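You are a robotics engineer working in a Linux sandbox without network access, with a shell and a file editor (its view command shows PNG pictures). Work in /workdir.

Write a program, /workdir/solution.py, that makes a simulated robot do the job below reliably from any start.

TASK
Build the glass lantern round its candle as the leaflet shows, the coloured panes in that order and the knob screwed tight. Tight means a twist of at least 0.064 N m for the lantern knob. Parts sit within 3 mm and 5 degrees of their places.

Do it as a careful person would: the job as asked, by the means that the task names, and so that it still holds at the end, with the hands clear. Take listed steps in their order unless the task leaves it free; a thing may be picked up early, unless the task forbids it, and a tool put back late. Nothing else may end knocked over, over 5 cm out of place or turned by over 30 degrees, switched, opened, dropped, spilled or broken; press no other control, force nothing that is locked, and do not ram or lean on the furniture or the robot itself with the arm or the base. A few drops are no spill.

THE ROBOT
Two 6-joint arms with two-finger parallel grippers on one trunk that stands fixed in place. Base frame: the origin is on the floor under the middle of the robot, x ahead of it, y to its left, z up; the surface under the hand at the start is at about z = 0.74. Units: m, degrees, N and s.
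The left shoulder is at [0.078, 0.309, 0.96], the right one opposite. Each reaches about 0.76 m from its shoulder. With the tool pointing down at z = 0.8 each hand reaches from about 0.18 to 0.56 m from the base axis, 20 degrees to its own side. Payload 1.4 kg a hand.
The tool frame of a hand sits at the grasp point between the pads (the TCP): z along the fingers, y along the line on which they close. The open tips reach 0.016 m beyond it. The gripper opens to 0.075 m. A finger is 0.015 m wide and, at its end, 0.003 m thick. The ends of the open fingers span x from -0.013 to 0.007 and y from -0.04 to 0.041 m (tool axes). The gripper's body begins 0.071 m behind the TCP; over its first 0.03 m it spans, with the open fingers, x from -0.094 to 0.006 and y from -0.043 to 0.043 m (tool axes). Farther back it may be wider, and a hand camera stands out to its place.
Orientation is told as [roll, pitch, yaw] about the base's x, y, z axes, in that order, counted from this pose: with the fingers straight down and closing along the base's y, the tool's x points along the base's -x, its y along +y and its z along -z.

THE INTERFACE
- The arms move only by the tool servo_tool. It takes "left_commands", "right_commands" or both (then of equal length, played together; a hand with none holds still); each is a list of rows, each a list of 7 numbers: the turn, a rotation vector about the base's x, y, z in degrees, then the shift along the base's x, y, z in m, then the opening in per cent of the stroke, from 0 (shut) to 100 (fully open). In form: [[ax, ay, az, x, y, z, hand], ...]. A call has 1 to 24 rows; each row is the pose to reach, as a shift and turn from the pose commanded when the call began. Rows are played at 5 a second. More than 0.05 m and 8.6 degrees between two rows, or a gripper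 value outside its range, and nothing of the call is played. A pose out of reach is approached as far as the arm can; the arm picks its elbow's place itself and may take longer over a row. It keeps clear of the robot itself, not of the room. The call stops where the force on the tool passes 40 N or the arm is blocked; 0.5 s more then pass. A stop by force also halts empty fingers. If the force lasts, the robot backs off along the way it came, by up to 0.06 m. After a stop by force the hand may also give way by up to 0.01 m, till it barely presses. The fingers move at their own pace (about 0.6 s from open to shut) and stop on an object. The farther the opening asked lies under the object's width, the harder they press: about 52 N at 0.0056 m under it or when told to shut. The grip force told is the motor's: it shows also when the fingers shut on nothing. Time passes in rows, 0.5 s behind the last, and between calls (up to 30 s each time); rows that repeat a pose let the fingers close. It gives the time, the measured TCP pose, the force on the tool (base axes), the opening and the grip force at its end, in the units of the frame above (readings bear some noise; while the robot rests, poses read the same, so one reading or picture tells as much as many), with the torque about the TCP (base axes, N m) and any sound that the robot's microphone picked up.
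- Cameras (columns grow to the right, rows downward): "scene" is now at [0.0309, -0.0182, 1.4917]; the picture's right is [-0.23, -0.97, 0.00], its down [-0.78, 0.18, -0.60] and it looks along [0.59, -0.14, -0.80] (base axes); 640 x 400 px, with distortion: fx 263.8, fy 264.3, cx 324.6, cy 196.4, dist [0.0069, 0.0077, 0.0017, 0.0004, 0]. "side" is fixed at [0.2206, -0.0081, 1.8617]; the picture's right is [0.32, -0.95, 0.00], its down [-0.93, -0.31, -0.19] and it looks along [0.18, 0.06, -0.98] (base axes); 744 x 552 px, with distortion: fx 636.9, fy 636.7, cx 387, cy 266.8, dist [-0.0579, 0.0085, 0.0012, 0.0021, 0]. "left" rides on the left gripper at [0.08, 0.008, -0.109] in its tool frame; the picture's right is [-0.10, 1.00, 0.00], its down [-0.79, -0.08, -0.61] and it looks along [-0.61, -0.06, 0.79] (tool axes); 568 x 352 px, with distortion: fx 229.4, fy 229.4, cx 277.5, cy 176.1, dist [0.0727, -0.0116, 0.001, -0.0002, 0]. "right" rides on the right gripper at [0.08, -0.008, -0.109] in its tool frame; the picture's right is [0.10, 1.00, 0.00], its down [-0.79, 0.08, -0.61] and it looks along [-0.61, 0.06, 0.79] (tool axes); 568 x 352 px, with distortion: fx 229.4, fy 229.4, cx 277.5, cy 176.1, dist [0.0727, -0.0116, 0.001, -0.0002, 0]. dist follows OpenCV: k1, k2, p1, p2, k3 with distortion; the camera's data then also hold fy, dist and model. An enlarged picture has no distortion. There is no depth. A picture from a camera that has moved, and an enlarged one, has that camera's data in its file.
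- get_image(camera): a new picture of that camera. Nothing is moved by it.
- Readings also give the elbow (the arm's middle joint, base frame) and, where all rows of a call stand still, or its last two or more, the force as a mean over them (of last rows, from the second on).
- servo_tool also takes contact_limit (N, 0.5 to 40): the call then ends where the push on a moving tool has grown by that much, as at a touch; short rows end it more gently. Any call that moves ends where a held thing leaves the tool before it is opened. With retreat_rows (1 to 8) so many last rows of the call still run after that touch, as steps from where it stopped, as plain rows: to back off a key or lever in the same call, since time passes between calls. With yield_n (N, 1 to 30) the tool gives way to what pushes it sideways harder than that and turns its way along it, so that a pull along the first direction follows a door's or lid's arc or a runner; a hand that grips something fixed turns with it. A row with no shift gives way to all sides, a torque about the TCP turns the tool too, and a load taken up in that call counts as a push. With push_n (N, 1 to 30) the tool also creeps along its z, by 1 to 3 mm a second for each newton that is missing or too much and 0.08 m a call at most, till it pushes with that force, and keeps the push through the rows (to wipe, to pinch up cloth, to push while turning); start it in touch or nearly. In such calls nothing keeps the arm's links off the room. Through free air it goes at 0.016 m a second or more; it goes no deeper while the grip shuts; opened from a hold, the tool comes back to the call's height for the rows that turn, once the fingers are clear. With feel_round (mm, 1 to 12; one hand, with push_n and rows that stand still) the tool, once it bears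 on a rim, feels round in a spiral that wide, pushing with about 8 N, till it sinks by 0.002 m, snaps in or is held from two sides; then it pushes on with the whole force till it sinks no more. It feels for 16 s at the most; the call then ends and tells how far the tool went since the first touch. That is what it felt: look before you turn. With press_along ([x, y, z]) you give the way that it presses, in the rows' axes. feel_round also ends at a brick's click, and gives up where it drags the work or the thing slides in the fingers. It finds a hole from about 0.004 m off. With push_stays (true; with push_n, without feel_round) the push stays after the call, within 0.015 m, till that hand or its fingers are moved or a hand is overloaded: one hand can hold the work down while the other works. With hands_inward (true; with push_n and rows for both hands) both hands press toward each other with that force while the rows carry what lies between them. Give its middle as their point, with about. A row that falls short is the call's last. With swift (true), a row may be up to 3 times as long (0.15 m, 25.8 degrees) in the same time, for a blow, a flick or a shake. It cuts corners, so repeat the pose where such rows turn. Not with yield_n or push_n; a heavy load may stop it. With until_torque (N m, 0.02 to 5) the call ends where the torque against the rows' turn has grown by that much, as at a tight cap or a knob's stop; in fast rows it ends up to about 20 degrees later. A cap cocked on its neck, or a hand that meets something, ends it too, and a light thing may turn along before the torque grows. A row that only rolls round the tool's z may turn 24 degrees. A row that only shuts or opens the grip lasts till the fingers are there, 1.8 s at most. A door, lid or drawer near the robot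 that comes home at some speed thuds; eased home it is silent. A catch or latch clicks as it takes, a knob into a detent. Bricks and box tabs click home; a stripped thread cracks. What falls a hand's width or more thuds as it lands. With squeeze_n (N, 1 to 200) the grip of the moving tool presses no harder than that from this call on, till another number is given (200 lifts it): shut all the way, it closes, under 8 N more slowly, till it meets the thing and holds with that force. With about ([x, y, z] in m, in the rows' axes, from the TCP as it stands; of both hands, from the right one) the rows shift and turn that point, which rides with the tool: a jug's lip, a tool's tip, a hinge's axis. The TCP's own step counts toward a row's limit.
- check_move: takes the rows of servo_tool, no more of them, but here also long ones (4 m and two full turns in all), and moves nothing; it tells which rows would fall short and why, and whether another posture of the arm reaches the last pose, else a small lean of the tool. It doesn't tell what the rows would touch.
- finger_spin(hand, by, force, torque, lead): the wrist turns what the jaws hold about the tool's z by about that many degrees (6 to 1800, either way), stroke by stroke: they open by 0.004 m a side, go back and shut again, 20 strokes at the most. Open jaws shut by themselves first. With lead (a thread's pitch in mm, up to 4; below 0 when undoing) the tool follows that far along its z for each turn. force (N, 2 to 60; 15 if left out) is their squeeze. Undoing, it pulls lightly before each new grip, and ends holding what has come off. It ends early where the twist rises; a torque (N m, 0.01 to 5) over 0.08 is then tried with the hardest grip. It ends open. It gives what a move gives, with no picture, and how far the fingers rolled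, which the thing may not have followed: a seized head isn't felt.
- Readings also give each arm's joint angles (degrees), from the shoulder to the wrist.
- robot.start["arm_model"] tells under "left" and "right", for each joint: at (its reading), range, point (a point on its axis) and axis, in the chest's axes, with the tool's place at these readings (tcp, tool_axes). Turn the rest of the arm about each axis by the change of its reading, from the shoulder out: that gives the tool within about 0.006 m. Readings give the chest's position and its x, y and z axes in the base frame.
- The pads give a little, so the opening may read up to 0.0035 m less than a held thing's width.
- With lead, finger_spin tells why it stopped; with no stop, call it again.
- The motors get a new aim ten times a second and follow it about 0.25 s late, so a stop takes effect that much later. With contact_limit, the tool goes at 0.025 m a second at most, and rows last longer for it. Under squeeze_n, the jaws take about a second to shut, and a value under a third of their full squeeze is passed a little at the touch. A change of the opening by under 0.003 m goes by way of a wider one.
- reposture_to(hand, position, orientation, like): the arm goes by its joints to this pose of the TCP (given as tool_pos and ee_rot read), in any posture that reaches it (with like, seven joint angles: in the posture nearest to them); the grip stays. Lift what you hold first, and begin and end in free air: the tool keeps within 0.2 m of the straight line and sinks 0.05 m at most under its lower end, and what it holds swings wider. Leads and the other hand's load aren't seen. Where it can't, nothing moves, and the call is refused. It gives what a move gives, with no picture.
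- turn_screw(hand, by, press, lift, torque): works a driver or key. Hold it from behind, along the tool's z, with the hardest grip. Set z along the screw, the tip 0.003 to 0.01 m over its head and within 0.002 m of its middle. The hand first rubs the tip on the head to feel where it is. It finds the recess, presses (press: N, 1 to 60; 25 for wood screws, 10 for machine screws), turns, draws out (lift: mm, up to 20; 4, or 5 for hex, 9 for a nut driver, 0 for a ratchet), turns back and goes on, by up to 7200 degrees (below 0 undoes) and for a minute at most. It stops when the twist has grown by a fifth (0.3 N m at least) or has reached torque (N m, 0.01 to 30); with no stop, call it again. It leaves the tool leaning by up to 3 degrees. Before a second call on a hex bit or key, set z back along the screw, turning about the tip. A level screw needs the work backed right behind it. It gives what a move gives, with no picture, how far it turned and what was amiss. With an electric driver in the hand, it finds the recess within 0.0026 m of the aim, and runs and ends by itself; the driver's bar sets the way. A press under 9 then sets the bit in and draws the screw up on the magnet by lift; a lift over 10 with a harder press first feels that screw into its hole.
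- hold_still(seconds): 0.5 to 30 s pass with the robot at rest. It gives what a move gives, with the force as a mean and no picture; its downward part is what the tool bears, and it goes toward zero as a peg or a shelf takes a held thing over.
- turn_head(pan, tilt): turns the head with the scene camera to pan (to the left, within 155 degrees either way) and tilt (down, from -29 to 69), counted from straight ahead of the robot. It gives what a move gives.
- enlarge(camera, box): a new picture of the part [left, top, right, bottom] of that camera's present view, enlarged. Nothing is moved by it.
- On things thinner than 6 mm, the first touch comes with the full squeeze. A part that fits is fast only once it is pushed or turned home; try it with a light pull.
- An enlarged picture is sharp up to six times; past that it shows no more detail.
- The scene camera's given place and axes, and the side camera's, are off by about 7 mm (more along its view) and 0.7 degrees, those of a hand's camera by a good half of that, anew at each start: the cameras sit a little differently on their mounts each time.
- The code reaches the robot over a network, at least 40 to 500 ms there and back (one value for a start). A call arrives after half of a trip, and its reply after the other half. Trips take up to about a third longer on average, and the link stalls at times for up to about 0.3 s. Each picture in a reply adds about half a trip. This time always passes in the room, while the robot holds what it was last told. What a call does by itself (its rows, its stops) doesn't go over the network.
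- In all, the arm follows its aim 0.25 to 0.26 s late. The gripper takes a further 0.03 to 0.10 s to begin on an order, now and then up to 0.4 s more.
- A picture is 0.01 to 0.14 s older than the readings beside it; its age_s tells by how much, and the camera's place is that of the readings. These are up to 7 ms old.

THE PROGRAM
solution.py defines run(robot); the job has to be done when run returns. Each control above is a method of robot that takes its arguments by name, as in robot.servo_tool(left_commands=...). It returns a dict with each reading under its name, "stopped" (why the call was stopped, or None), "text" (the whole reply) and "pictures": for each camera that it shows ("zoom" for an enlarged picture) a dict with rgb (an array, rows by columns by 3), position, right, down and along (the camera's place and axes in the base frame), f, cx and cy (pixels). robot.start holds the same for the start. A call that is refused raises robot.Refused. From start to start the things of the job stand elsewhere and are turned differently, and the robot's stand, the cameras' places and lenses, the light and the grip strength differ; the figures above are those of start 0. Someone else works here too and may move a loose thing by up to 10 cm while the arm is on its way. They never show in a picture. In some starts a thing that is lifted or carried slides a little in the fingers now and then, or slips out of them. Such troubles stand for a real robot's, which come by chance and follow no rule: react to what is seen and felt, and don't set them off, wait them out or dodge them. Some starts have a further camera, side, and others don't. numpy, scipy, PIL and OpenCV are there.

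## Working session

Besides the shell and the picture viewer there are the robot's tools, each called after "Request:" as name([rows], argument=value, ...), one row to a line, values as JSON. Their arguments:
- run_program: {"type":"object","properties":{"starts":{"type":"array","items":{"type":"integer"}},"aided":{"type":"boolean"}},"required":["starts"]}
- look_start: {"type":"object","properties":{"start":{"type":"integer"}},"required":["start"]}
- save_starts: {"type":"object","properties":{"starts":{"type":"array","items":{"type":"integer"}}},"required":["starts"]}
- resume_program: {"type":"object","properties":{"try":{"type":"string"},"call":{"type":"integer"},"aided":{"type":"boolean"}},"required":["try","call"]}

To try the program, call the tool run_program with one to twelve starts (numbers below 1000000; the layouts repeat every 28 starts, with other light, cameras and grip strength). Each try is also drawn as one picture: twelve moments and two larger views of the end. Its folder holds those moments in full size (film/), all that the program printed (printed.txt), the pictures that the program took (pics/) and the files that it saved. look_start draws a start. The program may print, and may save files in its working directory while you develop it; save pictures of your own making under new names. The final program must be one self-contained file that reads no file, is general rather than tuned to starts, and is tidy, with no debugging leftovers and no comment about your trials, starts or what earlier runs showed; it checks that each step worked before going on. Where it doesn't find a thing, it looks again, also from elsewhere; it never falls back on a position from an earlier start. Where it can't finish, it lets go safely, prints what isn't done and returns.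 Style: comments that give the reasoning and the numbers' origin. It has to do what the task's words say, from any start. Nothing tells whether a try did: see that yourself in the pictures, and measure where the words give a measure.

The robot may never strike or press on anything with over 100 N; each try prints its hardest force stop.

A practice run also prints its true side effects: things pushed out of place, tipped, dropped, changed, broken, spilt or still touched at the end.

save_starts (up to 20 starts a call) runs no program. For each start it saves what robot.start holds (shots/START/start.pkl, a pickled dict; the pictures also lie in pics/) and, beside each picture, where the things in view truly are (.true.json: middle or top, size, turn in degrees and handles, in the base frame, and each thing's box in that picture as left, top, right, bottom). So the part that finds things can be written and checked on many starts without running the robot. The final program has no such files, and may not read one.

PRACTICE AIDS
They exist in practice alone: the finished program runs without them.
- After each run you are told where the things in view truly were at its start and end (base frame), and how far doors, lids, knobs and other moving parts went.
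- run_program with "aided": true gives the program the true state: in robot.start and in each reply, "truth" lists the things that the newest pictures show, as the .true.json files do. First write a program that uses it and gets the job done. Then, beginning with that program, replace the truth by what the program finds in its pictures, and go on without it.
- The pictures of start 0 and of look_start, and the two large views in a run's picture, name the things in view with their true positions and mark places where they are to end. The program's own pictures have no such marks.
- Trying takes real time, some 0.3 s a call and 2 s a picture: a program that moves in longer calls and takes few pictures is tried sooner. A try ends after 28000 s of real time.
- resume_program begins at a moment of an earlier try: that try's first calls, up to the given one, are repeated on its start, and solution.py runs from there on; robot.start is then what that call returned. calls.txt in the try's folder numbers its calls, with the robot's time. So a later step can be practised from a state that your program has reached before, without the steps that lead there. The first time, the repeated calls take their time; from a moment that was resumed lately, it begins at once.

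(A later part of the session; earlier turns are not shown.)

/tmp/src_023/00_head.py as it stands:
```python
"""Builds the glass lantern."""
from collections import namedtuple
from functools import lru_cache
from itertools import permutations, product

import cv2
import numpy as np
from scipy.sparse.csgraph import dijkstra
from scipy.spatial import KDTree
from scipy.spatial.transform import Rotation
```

```bash
cd /workdir; cat src/90_job*
```

```text
# ---------------------------------------------------------------- the job

TIGHT = 0.064    # N m, as the task says


class Job(Planner):

    # ------------------------------------------------------------ taking and setting down

    def close_in(self, arm, part, grip):
        """Gets the open fingers round the part. Someone may move it at any time, so the last act is a look."""
        slack = spread(3, (2.5, 2, 2.5))
        for count in range(7):
            if not self.look(arm.hand, [part])[0]:
                raise Trouble(f"the {part.name} is not where it was")
            if norm(arm.miss(part.pose @ grip, np.eye(4), slack)[0]) < 1.2 + 0.2 * count:
                return
            arm.land(part.pose @ grip, np.eye(4), slack)
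        raise Trouble(f"the fingers do not get round the {part.name}")

    def take(self, part, ease, arm, grip):
        if ease <= 0:
            raise Trouble(f"neither hand can take the {part.name} to its place")
        self.park(self.other(arm))
        arm.opening = part.opening
        self.travel(arm, arm.posture(stand_off(part.pose @ grip)))
        part.unsettle(1, 1)
        if not self.look(arm.hand, [part])[0]:
            raise Trouble(f"the {part.name} is not where it was")
        arm.glide(part.pose @ grip)
        self.close_in(arm, part, grip)
        arm.grip(0, squeeze_n=200)
        if not arm.holds(part):
            raise Trouble(f"the fingers missed the {part.name}")
        if part.parent is not self.base:
            part.home = part.parent, part.value
        arm.load = part
        part.ride_on(arm)
        part.loosen(np.diag(spread(1, 1) ** 2))
        return arm

    def lift(self, arm, height):
        goal = shifted(arm.pose, height * UP)
        for _ in range(3):    # friction and the load take up part of the first try
            if goal[2, 3] - arm.pose[2, 3] > 12 * MM:
                arm.pursue(goal, 8 * MM)

    def carry(self, arm, part, T=None):
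        """Takes the held part over its seat, or over T; returns that pose, turned as suits the hand best."""
        for camera in ("scene", arm.hand):
            self.look(camera, [part])
        self.park(self.other(arm))
        grip = inv(part.value)
        # The fingers' clearance is judged 3 mm higher, since the grip is only that near to the plan.
        ease = self.setting_ease(arm, part, shifted(grip, 3 * MM * UP)[None], T)[:, 0]
        if ease.max() <= -0.1:
            raise Trouble(f"the {part.name} is held so that its place is out of reach")
        poses, height = (part.target @ part.turns, part.depth) if T is None else (T @ part.turns, 0)
        T = poses[self.best_turn(arm, poses @ grip, ease)]
        self.travel(arm, arm.posture(shifted(T, (height + HEADROOM - 5 * MM) * UP) @ grip))
        part.loosen(part.jolt() / 9)
        return T

    def lower(self, arm, part, T):
        """Lowers the part to T or until it stops. Each stall presses about 4 N harder."""
        stalls = 0
        while (before := (inv(T) @ part.pose)[2, 3]) > 2 * MM and stalls < 2:
            step = min(25 * MM, before + 2 * MM)
            arm.pursue(T @ placed(0, 0, before - step) @ inv(part.value))
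            stalls += before - (inv(T) @ part.pose)[2, 3] < step / 3
        if before > 15 * MM:    # less may be an unseen slide in the fingers
            raise Trouble(f"the {part.name} jams")

    def let_go(self, arm, part, host):
        arm.forget_spot()
        arm.glide(arm.pose)    # takes the strain off, or the hand would spring aside
        arm.load = None
        part.ride_on(host)
        arm.grip(part.opening)
        if host:    # it may sink the rest of the way, or stick
            sink = self.height(part) / 2
            part.value = part.value @ placed(0, 0, -sink)
            part.loosen(np.diag(spread(1, (1, 1, 1 + abs(sink) / MM)) ** 2))
        else:
            part.reset(standing([spot_of(part)])[0], spread(0.05, 0.1))
            part.unsettle(2, 3)
        arm.glide(stand_off(arm.pose))

    def put_down(self, arm, part, T):
        T = self.carry(arm, part, T)
        self.look(arm.hand, [part])
        self.lower(arm, part, T)
        self.let_go(arm, part, None)
        if not self.look(arm.hand, [part])[0]:
            raise Trouble(f"the {part.name} is not where it was put")

    # ------------------------------------------------------------ fitting a part

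    def goal(self, part):
        """The part's seat as its sockets really stand, and the things that bear them."""
        T, mouths = part.target, part.marks + part.depth * UP
        bearers = [part.host] + [other for other in self.parts if other.seated and other is not part]
        sockets = [(thing, point) for thing in bearers for point in apply(inv(T) @ thing.pose, thing.sockets)]
        guides, points = zip(*[min(sockets, key=lambda socket: norm(socket[1] - mouth)) for mouth in mouths])
        gaps = points - mouths
        yaw = np.cross(part.marks, gaps)[:, 2].sum() / ((part.marks ** 2).sum() + 1e-9)
        return T @ placed(*gaps.mean(0), yaw), list(guides)

    def height(self, part):
        return (inv(self.goal(part)[0]) @ part.pose)[2, 3]

    def entered(self, part):
        """Whether the part is in its sockets, however little."""
        T = inv(self.goal(part)[0]) @ part.pose
        return (norm(T[:2, 3]) < 10 * MM and T[2, 2] > np.cos(10 * DEG)
                and -5 * MM < T[2, 3] < part.depth - min(3 * MM, part.depth / 6))

    def misplaced(self, part):
        """How far the part is from its seat, as a share of the task's 3 mm and 5 degrees."""
        T = inv(part.likest(part.target, part.pose)) @ part.pose
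        angles = turn_vector(T[:3, :3])[:3 if part.shape.symmetry else 2]
        return max(norm(apply(T, part.shape.middle) - part.shape.middle) / (3 * MM), norm(angles) / (5 * DEG))

    def sight(self, part, cameras, strict=True):
        """Looks at the part and at what it goes into."""
        goal, guides = self.goal(part)
        things = list(dict.fromkeys([part.host, *guides, part]))
        focus = np.r_[part.hull, apply(goal, part.shape.hull), part.host.hull]
        verdicts = np.array([self.look(camera, things, focus) for camera in cameras], object)
        for thing, seen in ((part.host, verdicts[:, :-1]), (part, verdicts[:, -1])):
            if strict and False in seen and True not in seen:
                raise Trouble(f"the {thing.name} is not where it should be")

    def measure(self, arm, part):
        """Looks at the held part and its sockets, with the other hand from further
        places, until the doubt is well under the slack."""
        other = self.other(arm)
        for count in range(3):
            self.sight(part, [arm.hand, "scene", other.hand])
            goal, guides = self.goal(part)
            to_tips = [goal[:3, :3] @ adjoint(pose(p=-tip))[3:] for tip in part.marks]
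            doubts = np.array([A @ part.doubt(guide) @ A.T for A, guide in zip(to_tips, guides)])
            slack = goal[:3, :3].T / part.slack[3:, None]
            worst = np.sqrt(np.diagonal(slack @ doubts @ slack.T, 0, 1, 2).max())
            mouths = apply(goal, part.marks + part.depth * UP)
            if worst < 0.6 or count == 2 or not self.watch(other, mouths, doubts, slack):
                break

    def hover(self, arm, part, offset, slack, tries):
        """Lands the part at the offset from the mouths of its sockets until it is within slack, or touches."""
        def aim():
            return self.goal(part)[0] @ pose(p=offset + part.depth * UP), part.value, slack

        for count in range(tries):
            arm.land(*aim())
            if self.height(part) < part.depth + 0.3 * MM:
                return
            if norm(arm.miss(*aim())[0]) < 1.3 + count / tries:
                self.sight(part, [arm.hand, "scene", self.other(arm).hand])
                if norm(arm.miss(*aim())[0]) < 1 + count / tries:
                    return

    def enter(self, arm, part):
        """Pecks at the sockets until the part goes in. A peck that misses presses with
        only 3 N, and shows as a part that has not sunk."""
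        part.seat = inv(part.host.pose) @ self.carry(arm, part)
        part.host.unsettle(0.3, 0.5)
        self.sight(part, ["scene", arm.hand])
        # The first landing may be several millimetres out, so it stays well clear.
        self.hover(arm, part, (HEADROOM - HOP) * UP, part.slack * [4, 4, 4, 4, 4, 1.5], 4)
        for attempt in range(12):
            self.measure(arm, part)
            # Should the aim be off by a steady amount, later tries go round about it.
            aside = circle(5)[2 * attempt % 5] * part.slack[3:5] * (attempt > 1)
            self.hover(arm, part, np.r_[aside, 4 * MM], part.slack, 8)
            arm.dip(13 * MM, part.value)
            if self.height(part) < part.depth + 2 * MM:    # a slide in the fingers reads like that too
                part.loosen(part.jolt() / 36)
                self.sight(part, [arm.hand, "scene", self.other(arm).hand], strict=False)
                if self.entered(part):
                    return
            arm.dip(-HOP, part.value)
            for thing in (part, *self.goal(part)[1]):
                thing.loosen(thing.jolt() / 100)
        raise Trouble(f"the {part.name} does not go in")

    def screw(self, arm, knob):
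        """Turns the knob down stroke by stroke, with the hand swinging round it. The fingers are the
        torque limit: they slip at about 0.01 N m per newton of squeeze, so nothing is forced."""
        grip, facing = inv(knob.value), heading(knob.pose)
        grip[:3, 3] += apply(knob.grips[0], PAD) - apply(grip, PAD)    # undoes any slide

        def tools(yaws, press=0):
            return np.array([placed(*knob.pose[:3, 3] - press * UP, facing + yaw) @ grip for yaw in yaws])

        def reach(limit):
            yaws = np.linspace(0, limit, 16)
            postures = arm.posture(tools(yaws))
            clear = ((arm.room(postures) > min(8 * DEG, arm.room(postures[0]) / 2))
                     & (self.clearance(arm, postures, STROKE) > 3 * MM))
            return yaws[np.cumprod(clear[1:]).sum()]

        def swing(start, end, press=0):
            """Returns the twist that is felt at its end."""
            arm.follow(arm.posture(tools(np.linspace(start, end, 30), press)), 24 * MM)
            return arm.reply[arm.hand + "_ft_torque"][2]

        def shut(squeeze):
            for _ in range(3):
                slack = spread(5, 3.5)
                if norm(arm.miss(tools([first])[0], np.eye(4), slack)[0]) > 1.5:
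                    arm.land(tools([first])[0], np.eye(4), slack)
            arm.grip(0, squeeze_n=squeeze)
            if not arm.holds(knob):
                raise Trouble("the fingers missed the knob")

        self.park(self.other(arm))
        first, last = reach(75 * DEG), reach(-75 * DEG)
        arm.load = None
        knob.ride_on(self.roof)
        arm.forget_spot()
        arm.grip(0, squeeze_n=10)
        swing(0, last, 2 * MM)    # the thread takes before the fingers first open
        twists = [0, 0]
        for _ in range(int(3600 * DEG / max(first - last, 30 * DEG))):    # it needs six turns
            arm.grip(knob.opening + 8 * MM)
            friction = abs(swing(last, first))    # the joints' own share of the reading
            arm.learn(arm.posture(tools([first])[0]), 0.5)
            self.roof.unsettle(1, 2)
            knob.loosen(np.diag(spread(0.3, (0.1, 0.1, 0.7)) ** 2))
            self.sight(knob, [arm.hand, "scene"])
            if min(twists[-2:]) > 2 * TIGHT:
                swing(first, 0)
                if self.height(knob) > 2 * MM:
                    raise Trouble("the knob jams on its thread")
                return
            shut(26 if self.height(knob) < 0.45 * MM or max(twists[-2:]) > TIGHT else 10)
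            twists.append(swing(first, last, 2 * MM) - friction)
        raise Trouble("the knob does not get tight")

    def insert(self, arm, part):
        if not self.entered(part):
            self.enter(arm, part)
        part.seat = part.likest(part.seat, inv(part.host.pose) @ part.pose)
        if part is self.knob:
            self.screw(arm, part)
        else:
            self.lower(arm, part, shifted(part.target, part.short / 2 * UP))
        self.let_go(arm, part, part.host)
        part.host.unsettle(0.3, 0.5)
        self.sight(part, self.cameras)
        if not self.sits(part):
            raise Trouble(f"the {part.name} does not sit right")

    def sits(self, part):
        """Whether it is right down. Posts and panes may lean until the roof gathers them."""
        return self.entered(part) and self.height(part) < 3 * MM and self.misplaced(part) < 2

    def put_back(self, arm, part):
        """Returns the held part to where it was taken from."""
        host, T = part.home
        if host is None:
            self.put_down(arm, part, T)
            return
        meant = part.host, part.seat, part.depth
        part.host, part.seat, part.depth = host, T, host.sockets[0, 2] - T[2, 3]
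        try:
            self.insert(arm, part)
        finally:
            part.host, part.seat, part.depth = meant

    # ------------------------------------------------------------ making room

    def set_aside(self, part, way, least):
        """Moves the part to a better spot on the table, if there is one with more than the least ease."""
        ease, T = self.plan_aside(part, way)
        if ease > least:
            arm = self.take(part, *self.plan(part, T))
            self.lift(arm, 35 * MM)
            self.put_down(arm, part, T)
        return ease > least

    def shift_base(self, way):
        """Draws the base along the way, lifting a little so as not to add to its friction."""
        base = self.base
        arm = self.take(base, *self.handle(way))
        smooth = (np.r_[way[2:], way[-1:]] + way[1:] + way[:-1]) / 3
        for T in standing([*smooth, way[-1], way[-1]]):
            arm.pursue(shifted(T, 1 * MM * UP) @ inv(base.value), 4 * MM)
            base.loosen(np.diag(spread(1, 1) ** 2))
            if self.look(arm.hand, [base])[0] is False:
                raise Trouble("the base does not follow the hand")
        self.let_go(arm, base, None)
        if not any([self.look(camera, [base])[0] for camera in (arm.hand, "scene")]):
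            raise Trouble("the base is not where it was put")

    def make_room(self):
        """Moves the empty base to where the hands reach over all its sides."""
        self.share_out_corners()
        self.share_out_sides(0)
        way, met = self.plan_station()
        if way is not None and all(self.set_aside(part, way, 0) for part in met):
            self.shift_base(way)
            self.share_out_corners()

    def fetch_nearer(self, part):
        """Sets a loose part elsewhere if it would be hard to fit from where it stands when its turn comes."""
        with self.supposing():
            self.build_in_thought(self.parts[:self.parts.index(part)], 1)
            ease = self.plan(part)[0]
        if part.parent is None and part not in self.posts and ease < EASY / 3:
            self.set_aside(part, [spot_of(self.base)], max(2 * ease, 0))

    # ------------------------------------------------------------ when things go wrong

    def draw_back(self, arm):
        """Takes the hand out of whatever it was doing."""
        part = arm.load
        if part is self.base:
            self.let_go(arm, part, None)
        elif part:
            over_seat = norm((self.goal(part)[0] - part.pose)[:2, 3]) < 30 * MM
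            self.lift(arm, part.depth + HOP - self.height(part) if over_seat else TABLE + 60 * MM - part.pose[2, 3])
        elif arm.pose[2, 3] < TABLE + 0.3:
            arm.forget_spot()
            arm.glide(arm.pose)
            arm.grip(arm.opening or arm.width + 18 * MM)
            for T in (stand_off(arm.pose), shifted(stand_off(arm.pose), 50 * MM * UP)):
                if arm.room(arm.posture(T)) > 0 and self.clearance(arm, arm.joints[None], arm.opening) < 30 * MM:
                    arm.glide(T)

    def locate(self, part):
        """Finds a part that has been handled: where it was last seen, fallen back, in its seat, or anywhere."""
        places = [(part.parent, part.value)] if part.known else []
        for parent, T in places + [part.home, (self.base, part.seat)]:
            part.parent, part.known = parent, True
            part.reset(T, spread(0.5, 0.5))
            part.loosen(part.jolt())
            if self.look("scene", [part])[0] and (parent is not self.base or self.entered(part)):
                if norm((inv(T) @ part.value)[:2, 3]) < 4 * MM or parent is None:
                    return
        self.search(part, part.rests())

    def recover(self):
        """Gets the hands clear and finds out anew how things stand."""
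        for arm in self.arms.values():
            if arm.load and not arm.holds(arm.load):
                arm.load.ride_on(None)
                arm.load.known, arm.load = arm.load is self.base, None
            self.draw_back(arm)
        for thing in self.review():    # before the arms sweep past it, if it shows
            if thing not in self.posts + self.panes:
                self.find(thing, "scene")
        for arm in self.arms.values():
            self.park(arm)
        lost = self.review()
        handled = [part for part in self.parts if part.home and not part.seated and not part.held]
        for thing in lost:
            if thing not in handled:
                self.search(thing)
        for part in handled:
            self.locate(part)
            part.seated = part is not self.knob and self.sits(part)

    def free_hands(self, but=None):
        for arm in self.arms.values():
            if arm.load not in (None, but):
                self.put_back(arm, arm.load)

    # ------------------------------------------------------------ the steps

    def fit_part(self, part):
        if self.review():
            raise Trouble("something has been moved")
        if not part.held:
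            if part is self.cup and part.parent is None:
                self.make_room()
            if part is self.posts[0]:    # the posts may bar the way to it
                self.fetch_nearer(self.knob)
            if part is self.panes[0] and part.parent is not self.base:
                self.share_out_sides(self.best_ring()[1])
            self.fetch_nearer(part)
            arm = self.take(part, *self.plan(part))
            if not self.entered(part):
                self.lift(arm, 50 * MM)
        self.insert(part.parent, part)
        part.seated = True

    def persist(self, part):
        """Tries a step again and again; after two tries with one grip, it takes a new one."""
        for attempt in range(8):
            try:
                if attempt:
                    self.recover()
                    self.free_hands(but=part if attempt % 2 else None)
                if not part.seated:
                    self.fit_part(part)
                return
            except self.mishaps as trouble:
                print(f"At the {part.name}: {trouble}.")
        raise Trouble(f"the {part.name} could not be fitted")

    def build(self):
        self.mishaps = Trouble, self.robot.Refused
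        try:
            try:
                self.survey()
            except self.mishaps:
                self.survey()
            for k in range(len(self.parts)):    # the posts' order is settled on the way
                self.persist(self.parts[k])
        except self.mishaps as trouble:
            print(f"Giving up: {trouble}.")
            with suppress(*self.mishaps):
                if any(arm.load for arm in self.arms.values()):
                    self.recover()
                    self.free_hands()
        for arm in self.arms.values():
            with suppress(*self.mishaps):
                self.draw_back(arm)
                self.park(arm)
        undone = [part.name for part in self.parts if not part.seated]
        print("Not fitted: " + ", ".join(undone) + "." if undone else "The lantern is built and its knob is tight.")


def run(robot):
    Job(robot).build()
```

```bash
cd /workdir; cat src/00_head.py src/10_geometry.py src/20_shapes.py src/30_belief.py
```

```text
"""Builds the glass lantern."""
from collections import namedtuple
from contextlib import contextmanager, suppress
from functools import lru_cache
from itertools import permutations, product

import cv2
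import numpy as np
from scipy.sparse.csgraph import dijkstra
from scipy.spatial import KDTree
from scipy.spatial.transform import Rotation


# ---------------------------------------------------------------- geometry

MM = 1e-3
DEG = np.pi / 180
UP = np.array([0.0, 0.0, 1.0])
TABLE = 0.74    # defines height; what the real one differs by counts as the arms' error
norm = np.linalg.norm
inv = np.linalg.inv


def turn(vector):
    return cv2.Rodrigues(np.asarray(vector, float))[0]


def turn_vector(matrix):
    return Rotation.from_matrix(matrix).as_rotvec()


def pose(R=np.eye(3), p=(0, 0, 0)):
    T = np.eye(4)
    T[:3, :3], T[:3, 3] = R, p
    return T


def placed(x, y, z, yaw=0.0):
    return pose(turn(UP * yaw), (x, y, z))


def shifted(T, by):
    return pose(p=by) @ T


def heading(T):
    return np.arctan2(T[1, 0], T[0, 0])


def apply(T, points):
    return np.asarray(points, float) @ T[:3, :3].T + T[:3, 3]


def carried(frames, points):
    """apply() for many frames at once; columns past the third are kept as they are."""
    out = np.empty(frames.shape[:-2] + points.shape)
    out[..., :3] = points[:, :3] @ np.swapaxes(frames[..., :3, :3], -1, -2) + frames[..., None, :3, 3]
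    out[..., 3:] = points[:, 3:]
    return out


def from_twist(d):
    return pose(turn(d[:3]), d[3:])


def to_twist(T):
    return np.r_[turn_vector(T[:3, :3]), T[:3, 3]]


def spread(degrees, mm):
    """Standard deviations of a pose: three turns, then three shifts."""
    return np.r_[np.ones(3) * degrees * DEG, np.ones(3) * mm * MM]


# ---------------------------------------------------------------- arm kinematics
# Lengths and ranges are those of robot.start["arm_model"], restated for the
# posture with the upper arm upright, the forearm level and the tool down.

SIDE = {"left": 1, "right": -1}
JOINT_AXES = (2, 1, 1, 1, 0, 2)
JOINT_OFFSETS = np.array([[0, 0, 0], [0.02, 0, 0], [0, 0, 0.264], [0.245, 0, 0.06],
                          [0, 0, -0.074], [0, 0, 0]])
TOOL_DOWN = np.diag([-1.0, 1.0, -1.0])
WRIST_TO_TCP = pose(TOOL_DOWN, (-0.044, 0, -0.1663))
ELBOW_STRAIGHT = -np.arctan2(JOINT_OFFSETS[3, 0], JOINT_OFFSETS[3, 2])
JOINT_MIN = np.array([-148, -88, -72, -178, -88, -118]) * DEG    # the elbow stays bent
JOINT_MAX = np.array([148, 118, 85, -2, 88, 118]) * DEG


def shoulder(hand):
    return np.array([0.06, 0.3 * SIDE[hand], 0.96])


def link_frames(hand, q):
    """Frames of the six links and of the tool, for one posture or many."""
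    q = np.asarray(q)
    T, frames = pose(p=shoulder(hand)), []
    for j, axis in enumerate(JOINT_AXES):
        a, b = (axis + 1) % 3, (axis + 2) % 3
        step = np.empty(q.shape[:-1] + (4, 4))
        step[...] = pose(p=JOINT_OFFSETS[j])
        step[..., a, a] = step[..., b, b] = np.cos(q[..., j])
        step[..., b, a] = np.sin(q[..., j])
        step[..., a, b] = -step[..., b, a]
        T = T @ step
        frames.append(T)
    return frames + [T @ WRIST_TO_TCP]


def forward(hand, q):
    return link_frames(hand, q)[-1]


def inverse(hand, T):
    """Elbow-up joint angles for one tool pose or many; NaN where it is too far."""
    W = T @ inv(WRIST_TO_TCP)
    x, y, z = np.moveaxis(W[..., :3, 3] - shoulder(hand), -1, 0)
    q1 = np.arctan2(y, x)
    c, s = np.cos(q1)[..., None], np.sin(q1)[..., None]
    outward = c * W[..., 0, :3] + s * W[..., 1, :3]
    across = c * W[..., 1, :3] - s * W[..., 0, :3]
    pitch = np.arctan2(outward[..., 2], W[..., 2, 2])
    q5 = -np.arcsin(np.clip(across[..., 2], -1, 1))
    q6 = np.arctan2(across[..., 0], across[..., 1])
    lead, upper, fore, drop = norm(JOINT_OFFSETS[1:5], axis=1)
    out, up = np.hypot(x, y) - lead + drop * np.sin(pitch), z + drop * np.cos(pitch)
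    cosine = (out ** 2 + up ** 2 - upper ** 2 - fore ** 2) / (2 * upper * fore)
    bend = np.arccos(np.where(np.abs(cosine) < 1, cosine, np.nan))
    q2 = np.arctan2(out, up) - np.arctan2(fore * np.sin(bend), upper + fore * np.cos(bend))
    q3 = bend + ELBOW_STRAIGHT
    return np.stack([q1, q2, q3, pitch - q2 - q3, q5, q6], -1)


def joint_room(q):
    """How far the nearest joint is from its end. A nearly straight elbow turns much for
    little reach, so for it each 5 mm of reach to spare, after the first, count as 3 degrees."""
    bend = np.maximum(q[..., 2] - ELBOW_STRAIGHT, 0)
    spare = norm(JOINT_OFFSETS[2:4], axis=1).sum() * (1 - np.cos(bend / 2))
    room = np.minimum(np.minimum(q - JOINT_MIN, JOINT_MAX - q).min(-1), (spare / (5 * MM) - 1) * 3 * DEG)
    return np.nan_to_num(room, nan=-1.0)


def jacobian(hand, q, point):
    """Turn and shift of a point that rides with the tool, per radian of each joint."""
    frames = link_frames(hand, q)
    axes = np.array([F[:3, k] for F, k in zip(frames, JOINT_AXES)])
    levers = apply(frames[-1], point) - np.array([F[:3, 3] for F in frames[:6]])
    return np.r_[axes.T, np.cross(axes, levers).T]


def levers(hand, q, point):
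    """The torque on each joint per newton of weight at a point that rides with the tool."""
    frames = link_frames(hand, q)
    centre = (frames[-1] @ np.r_[point, 1])[..., :3]
    return np.stack([-np.cross(F[..., :3, k], centre - F[..., :3, 3])[..., 2]
                     for F, k in zip(frames, JOINT_AXES)], -1)


def read_pose(reply, hand):
    R = Rotation.from_euler("xyz", reply[hand + "_ee_rot"], degrees=True).as_matrix()
    return pose(R @ TOOL_DOWN, reply[hand + "_tool_pos"])


def read_joints(reply, hand):
    """The joint readings, sharpened by the tool's: 0.1 degree is nearly 1 mm there."""
    a, s = reply[hand + "_joint angles"], SIDE[hand]
    q = np.array([-s * a[0], a[1], a[3] - 90, a[4] - 90, s * (a[5] - 90), s * a[6]]) * DEG
    T, told = forward(hand, q), read_pose(reply, hand)
    gap = np.r_[turn_vector(told[:3, :3] @ T[:3, :3].T), told[:3, 3] - T[:3, 3]]
    weight = 0.04 * DEG / spread(0.04, 0.06)
    J = jacobian(hand, q, (0, 0, 0)) * weight[:, None]
    return q + np.linalg.solve(J.T @ J + np.eye(6), J.T @ (gap * weight))


def camera_pose(picture):
    U, _, V = np.linalg.svd(np.c_[picture["right"], picture["down"], picture["along"]])
    return pose(U @ V, picture["position"])


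# ---------------------------------------------------------------- shapes

def rectangle(length, width=None, x=0, y=0):
    half = np.array([length, width or length]) / 2
    return np.array([[1, -1], [1, 1], [-1, 1], [-1, -1]]) * half + [x, y]


def circle(count):
    angles = (np.arange(count) + 0.5) * 2 * np.pi / count
    return np.c_[np.cos(angles), np.sin(angles)]


def at_height(outline, z):
    return np.c_[outline, np.full(len(outline), z)] * MM


class Shape:
    """The edges that the cameras look for, and the convex solids that hide
    other things and are kept clear of. Sizes go in as mm; z = 0 is the foot."""

    def __init__(self, symmetry=1, colour="warm"):
        self.symmetry = symmetry    # turns about z that look alike; 0 if round
        self.yaws = np.arange(0, 360 / symmetry, 4) * DEG if symmetry else [0]
        self.colour = colour
        self.edges, self.cones, self.solids = [], [], []
        self.hull = np.zeros((0, 3))

    def line(self, a, b):
        self.edges.append(np.array([[a, b]], float) * MM)

    def loop(self, outline, z):
        for a, b in zip(outline, np.roll(outline, -1, 0)):
            self.line([*a, z], [*b, z])

    def ring(self, radius, z, x=0, y=0):
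        """A circle as short tangents, so that every sample lies on it."""
        rays = circle(48 if radius > 10 else 16)
        points, along = rays * radius + [x, y], rays[:, ::-1] * [-0.05, 0.05]
        tangents = np.stack([at_height(points - along, z), at_height(points + along, z)], 1)
        self.edges += np.split(tangents, 4)

    def solid(self, lower, z0, z1, upper=None):
        a, b = at_height(lower, z0), at_height(lower if upper is None else upper, z1)
        normals = np.cross(np.roll(a + b, -1, 0) - a - b, b - a)
        normals /= norm(normals, axis=1)[:, None]
        self.solids.append((np.r_[normals, [UP, -UP]],
                            np.r_[(normals * a).sum(1), z1 * MM, -z0 * MM]))
        rims = zip(np.r_[a, b, a], np.r_[np.roll(a, 1, 0), np.roll(b, 1, 0), b])
        points = [np.linspace(p, q, int(norm(q - p) / (16 * MM)) + 2) for p, q in rims]
        self.hull = np.unique(np.concatenate([self.hull] + points).round(5), axis=0)
        self.middle = (self.hull.min(0) + self.hull.max(0)) / 2
        self.radius = norm(self.hull - self.middle, axis=1).max()

    def prism(self, lower, z0, z1, upper=None, foot=True):
        upper = lower if upper is None else upper
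        self.solid(lower, z0, z1, upper)
        self.loop(upper, z1)
        if foot:
            self.loop(lower, z0)
        for a, b in zip(lower, upper):
            self.line([*a, z0], [*b, z1])

    def lathe(self, profile, rings=()):
        for (r0, z0), (r1, z1) in zip(profile, profile[1:]):
            self.cones.append(np.array([r0, z0, r1, z1]) * MM)
            rays = circle(12 if r0 > 5 else 6)
            self.solid(rays * r0, z0, z1, rays * r1)
        for i in rings:
            self.ring(*profile[i])

    def segments(self, eye):
        """All edges, with the round parts' outlines as seen from eye, and each one's number."""
        edges = list(self.edges)
        bearing, distance = np.arctan2(eye[1], eye[0]), np.hypot(eye[0], eye[1])
        for r0, z0, r1, z1 in self.cones:
            cosine = (r0 + (r1 - r0) * (eye[2] - z0) / (z1 - z0)) / distance
            if abs(cosine) < 1:
                for a in bearing + np.arccos(cosine) * np.array([1, -1]):
                    ray = np.array([np.cos(a), np.sin(a)])
                    edges.append(np.array([[[*ray * r0, z0], [*ray * r1, z1]]]))
        return np.concatenate(edges), np.repeat(np.arange(len(edges)), list(map(len, edges)))

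    def hides(self, eye, points, grow):
        """Which of the points have one of the solids, grown so much, between them and eye."""
        hidden = np.zeros(len(points), bool)
        for normals, offsets in self.solids:
            a, b = points @ normals.T - offsets - grow, normals @ eye - offsets - grow
            crossing = a / np.where(a == b, 1, a - b)
            enter = np.where(a > 0, np.where(b < 0, crossing, 2), 0).max(1)
            leave = np.where((a <= 0) & (b > 0), crossing, 1).min(1)
            hidden |= enter < leave
        return hidden

    def distance(self, points):
        """Distance to the nearest solid; too small, never too large, off its corners."""
        return np.min([(points @ n.T - d).max(-1) for n, d in self.solids], 0)


# The kit's sizes in mm, measured on enlarged pictures of its parts.
PITCH = 110             # between the sockets of the base, and the holes of the roof
BASE_TOP = 26
TENON = 15              # the length of a post's square foot
POST_TOP = 140          # from the post's foot, without the pin
PANE = (98, 3, 122)
CHIMNEY_TOP = 64
STUD_TOP = 73
PANES_FROM_ABOVE = ("red", "yellow", "green", "blue")    # the leaflet's ring, anticlockwise


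def base_shape():
    shape = Shape(4, "grey")
    shape.prism(rectangle(150), 0, BASE_TOP, foot=False)    # its foot is lost in shadow
    for x, y in rectangle(PITCH):
        shape.loop(rectangle(13, 13, x, y), BASE_TOP)
    shape.ring(24.75, BASE_TOP)
    return shape


def cup_shape():
    shape = Shape(0)
    shape.lathe([(23.5, 0), (23.5, 31.8)], rings=(0, 1))
    shape.ring(21.25, 31.8)
    return shape


def candle_shape():
    shape = Shape(0, "wax")
    shape.lathe([(19, 0), (19, 66.5), (17, 69.3)], rings=(0, 2))
    shape.solid(rectangle(2), 69, 77)
    return shape


def post_shape():
    shape = Shape(4)
    shape.prism(rectangle(12), 2, TENON)
    shape.solid(rectangle(20), TENON + 0.5, POST_TOP)
    side = np.array([10 - 10j, 10 - 2.25j, 5 - 2.25j, 5 + 2.25j, 10 + 2.25j])    # with its groove
    outline = np.array([(corner.real, corner.imag) for k in range(4) for corner in side * 1j ** k])
    shape.loop(outline, TENON + 0.5)
    shape.loop(outline, POST_TOP)
    for x, y in outline[np.abs(outline).max(1) > 9]:
        shape.line([x, y, TENON], [x, y, POST_TOP])
    shape.solid(circle(6) * 3.3, POST_TOP, POST_TOP + 10)
    return shape


def pane_shape(colour):
    shape = Shape(2, colour)
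    shape.prism(rectangle(*PANE[:2]), 0, PANE[2])
    return shape


def roof_shape():
    shape = Shape(4)
    shape.prism(rectangle(140), 0, 12)
    for x, y in rectangle(PITCH):
        shape.ring(4.1, 12, x, y)
    shape.prism(rectangle(94.2), 13.9, 40, rectangle(35.7))
    shape.lathe([(16.6, 40), (16.6, CHIMNEY_TOP)], rings=(1,))
    shape.lathe([(2.7, CHIMNEY_TOP), (2.7, STUD_TOP)])
    return shape


def knob_shape():
    shape = Shape(0)
    shape.lathe([(11, 0), (11, 7)], rings=(0,))
    shape.lathe([(14, 7), (14, 20.1), (11.1, 24.9), (5, 27.7)], rings=(0, 1, 2))
    return shape


def block_shape(length, width, height):
    shape = Shape(2)
    shape.prism(rectangle(length, width), 0, height, foot=False)
    return shape


def leaflet_shape():
    """An A3 card that leans back on a stand and faces the robot."""
    shape = Shape(1, "pale")
    shape.yaws = np.arange(-48, 49, 4) * DEG
    shape.solid(rectangle(190, 420, 28), 0, 265, rectangle(4, 420, 69))
    corners = [(-67, -210, 1), (-67, 210, 1), (67, 210, 265), (67, -210, 265)]
    for a, b in zip(corners, np.roll(corners, 1, 0)):
        shape.line(a, b)
    return shape


# ---------------------------------------------------------------- the arm's body
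# Measured on pictures that one hand took of the other, in mm.

# Sections of a finger in the tool frame: z, least x, most x, thickness.
FINGER = np.array([[-65, -90, 9, 23], [-50, -56, 8, 21], [-40, -43, 8, 17],
                   [-20, -29, 7, 10], [0, -17, 6, 5], [16, -7, 5, 3]])
STROKE = 75 * MM
PAD = np.array([-3, 0, 6]) * MM    # the middle of the finger pads
# Balls (x, y, z, radius) round the upper arm, the forearm, the wrist and, in the
# tool frame, round the gripper's body and its camera.
LINK_BALLS = {
    1: [(0, 0, z, 48) for z in (70, 135, 200, 264)],
    2: [(x, 0, 60, 42) for x in (50, 100, 150, 200, 245)],
    3: [(38, 0, -30, 42), (68, 0, -74, 42), (0, 0, -74, 42)],
    6: [(x, y, -79, 16) for x in (-78, -55, -32, -9) for y in (-31, 0, 31)]
       + [(-44, 0, -120, 36), (-75, 0, -100, 22), (85, 0, -120, 24)]
       + [(x, 0, -123, 12) for x in (5, 28, 50)]}


@lru_cache
def finger_shape(opening):
    shape = Shape()
    for side in (1, -1):
        cuts = [rectangle(x1 - x0, thick, (x0 + x1) / 2, side * (opening / MM + thick) / 2)
                for _, x0, x1, thick in FINGER]
        for i in range(len(FINGER) - 1):
            shape.solid(cuts[i], FINGER[i, 0], FINGER[i + 1, 0], cuts[i + 1])
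    shape.solid(rectangle(98, 90, -43), -92, -65)
    return shape


@lru_cache
def finger_balls(opening):
    balls = []
    for z in (14.5, 7, -1, -9, -18, -28, -40, -55):
        x0, x1, thick = (np.interp(z, FINGER[:, 0], column) for column in FINGER.T[1:])
        for x in np.linspace(x0 + thick / 2, x1 - thick / 2, 3 if z > -50 else 4):
            balls += [(x, side * (opening / MM + thick) / 2, z, thick / 2) for side in (1, -1)]
    return np.array(balls) * MM


def link_balls(frames):
    return np.concatenate([carried(frames[k], np.array(balls) * MM)
                           for k, balls in LINK_BALLS.items()], -2)


# ---------------------------------------------------------------- what is believed
# The readings are off by degrees and the fits are to half a millimetre, so one
# Kalman filter holds every unknown: the arms' and cameras' errors and the pose
# of each thing. Every picture of a known thing sharpens all of them together.

SLOTS = 6 * 30


def adjoint(T):
    """Takes a small turn and shift in the frame T into the frame that T is given in."""
    A = np.kron(np.eye(2), T[:3, :3])
    A[3:, :3] = np.cross(T[:3, 3], T[:3, :3].T).T
    return A


class Belief:
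    def __init__(self):
        self.covariance = np.zeros((SLOTS, SLOTS))
        self.unknowns = []

    def correct(self, change):
        for unknown in self.unknowns:
            unknown.correct(change[unknown.slot])


class Unknown:
    """Six numbers of the belief."""

    def __init__(self, belief, value, sigma):
        self.belief = belief
        self.slot = slice(6 * len(belief.unknowns), 6 * len(belief.unknowns) + 6)
        belief.unknowns.append(self)
        self.reset(value, sigma)

    def reset(self, value, sigma, keep=0.0):
        """Starts afresh, but for the share keep of the old ties to the other unknowns."""
        P = self.belief.covariance
        P[self.slot] *= keep
        P[:, self.slot] *= keep
        P[self.slot, self.slot] += (1 - keep ** 2) * np.diag(np.square(sigma))
        self.value = value

    def correct(self, change):
        self.value = self.value + change


class Frame(Unknown):
    """A pose that rides on a parent; without one it stands in the room."""

    def __init__(self, belief, parent, value, sigma):
        super().__init__(belief, value, sigma)
        self.parent = parent

    def correct(self, change):
        self.value = self.value @ from_twist(change)

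    @property
    def pose(self):
        return self.parent.pose @ self.value if self.parent else self.value

    def sensitivity(self):
        """How the frame moves in the room with each number of the belief."""
        J = self.parent.sensitivity() if self.parent else np.zeros((6, SLOTS))
        J[:, self.slot] += adjoint(self.pose)
        return J

    def against(self, other):
        """The same as seen from another frame, in this one's own axes."""
        return adjoint(inv(self.pose)) @ (self.sensitivity() - (other.sensitivity() if other else 0))

    def doubt(self, other):
        """Covariance of this pose as seen from another frame."""
        J = self.against(other)
        return J @ self.belief.covariance @ J.T + np.diag(spread(0.001, 0.001) ** 2)

    def ride_on(self, parent):
        A = np.eye(SLOTS)
        A[self.slot] = self.against(parent)
        self.belief.covariance = A @ self.belief.covariance @ A.T
        self.value = inv(parent.pose) @ self.pose if parent else self.pose
        self.parent = parent

    def loosen(self, covariance):
        self.belief.covariance[self.slot, self.slot] += covariance

    def observe(self, other, relative, information):
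        """Takes in the likeliest pose in the other frame and how firmly it was measured."""
        J, C = self.against(other), self.doubt(other)
        PJ = self.belief.covariance @ J.T
        for _ in range(2):    # once more, since a correction by degrees isn't linear
            gap = to_twist(inv(self.pose) @ other.pose @ relative)
            self.belief.correct(PJ @ np.linalg.solve(C, gap))
        gain = np.linalg.solve(np.eye(6) + information @ C, information)
        self.belief.covariance -= PJ @ (gain + gain.T) @ PJ.T / 2
```

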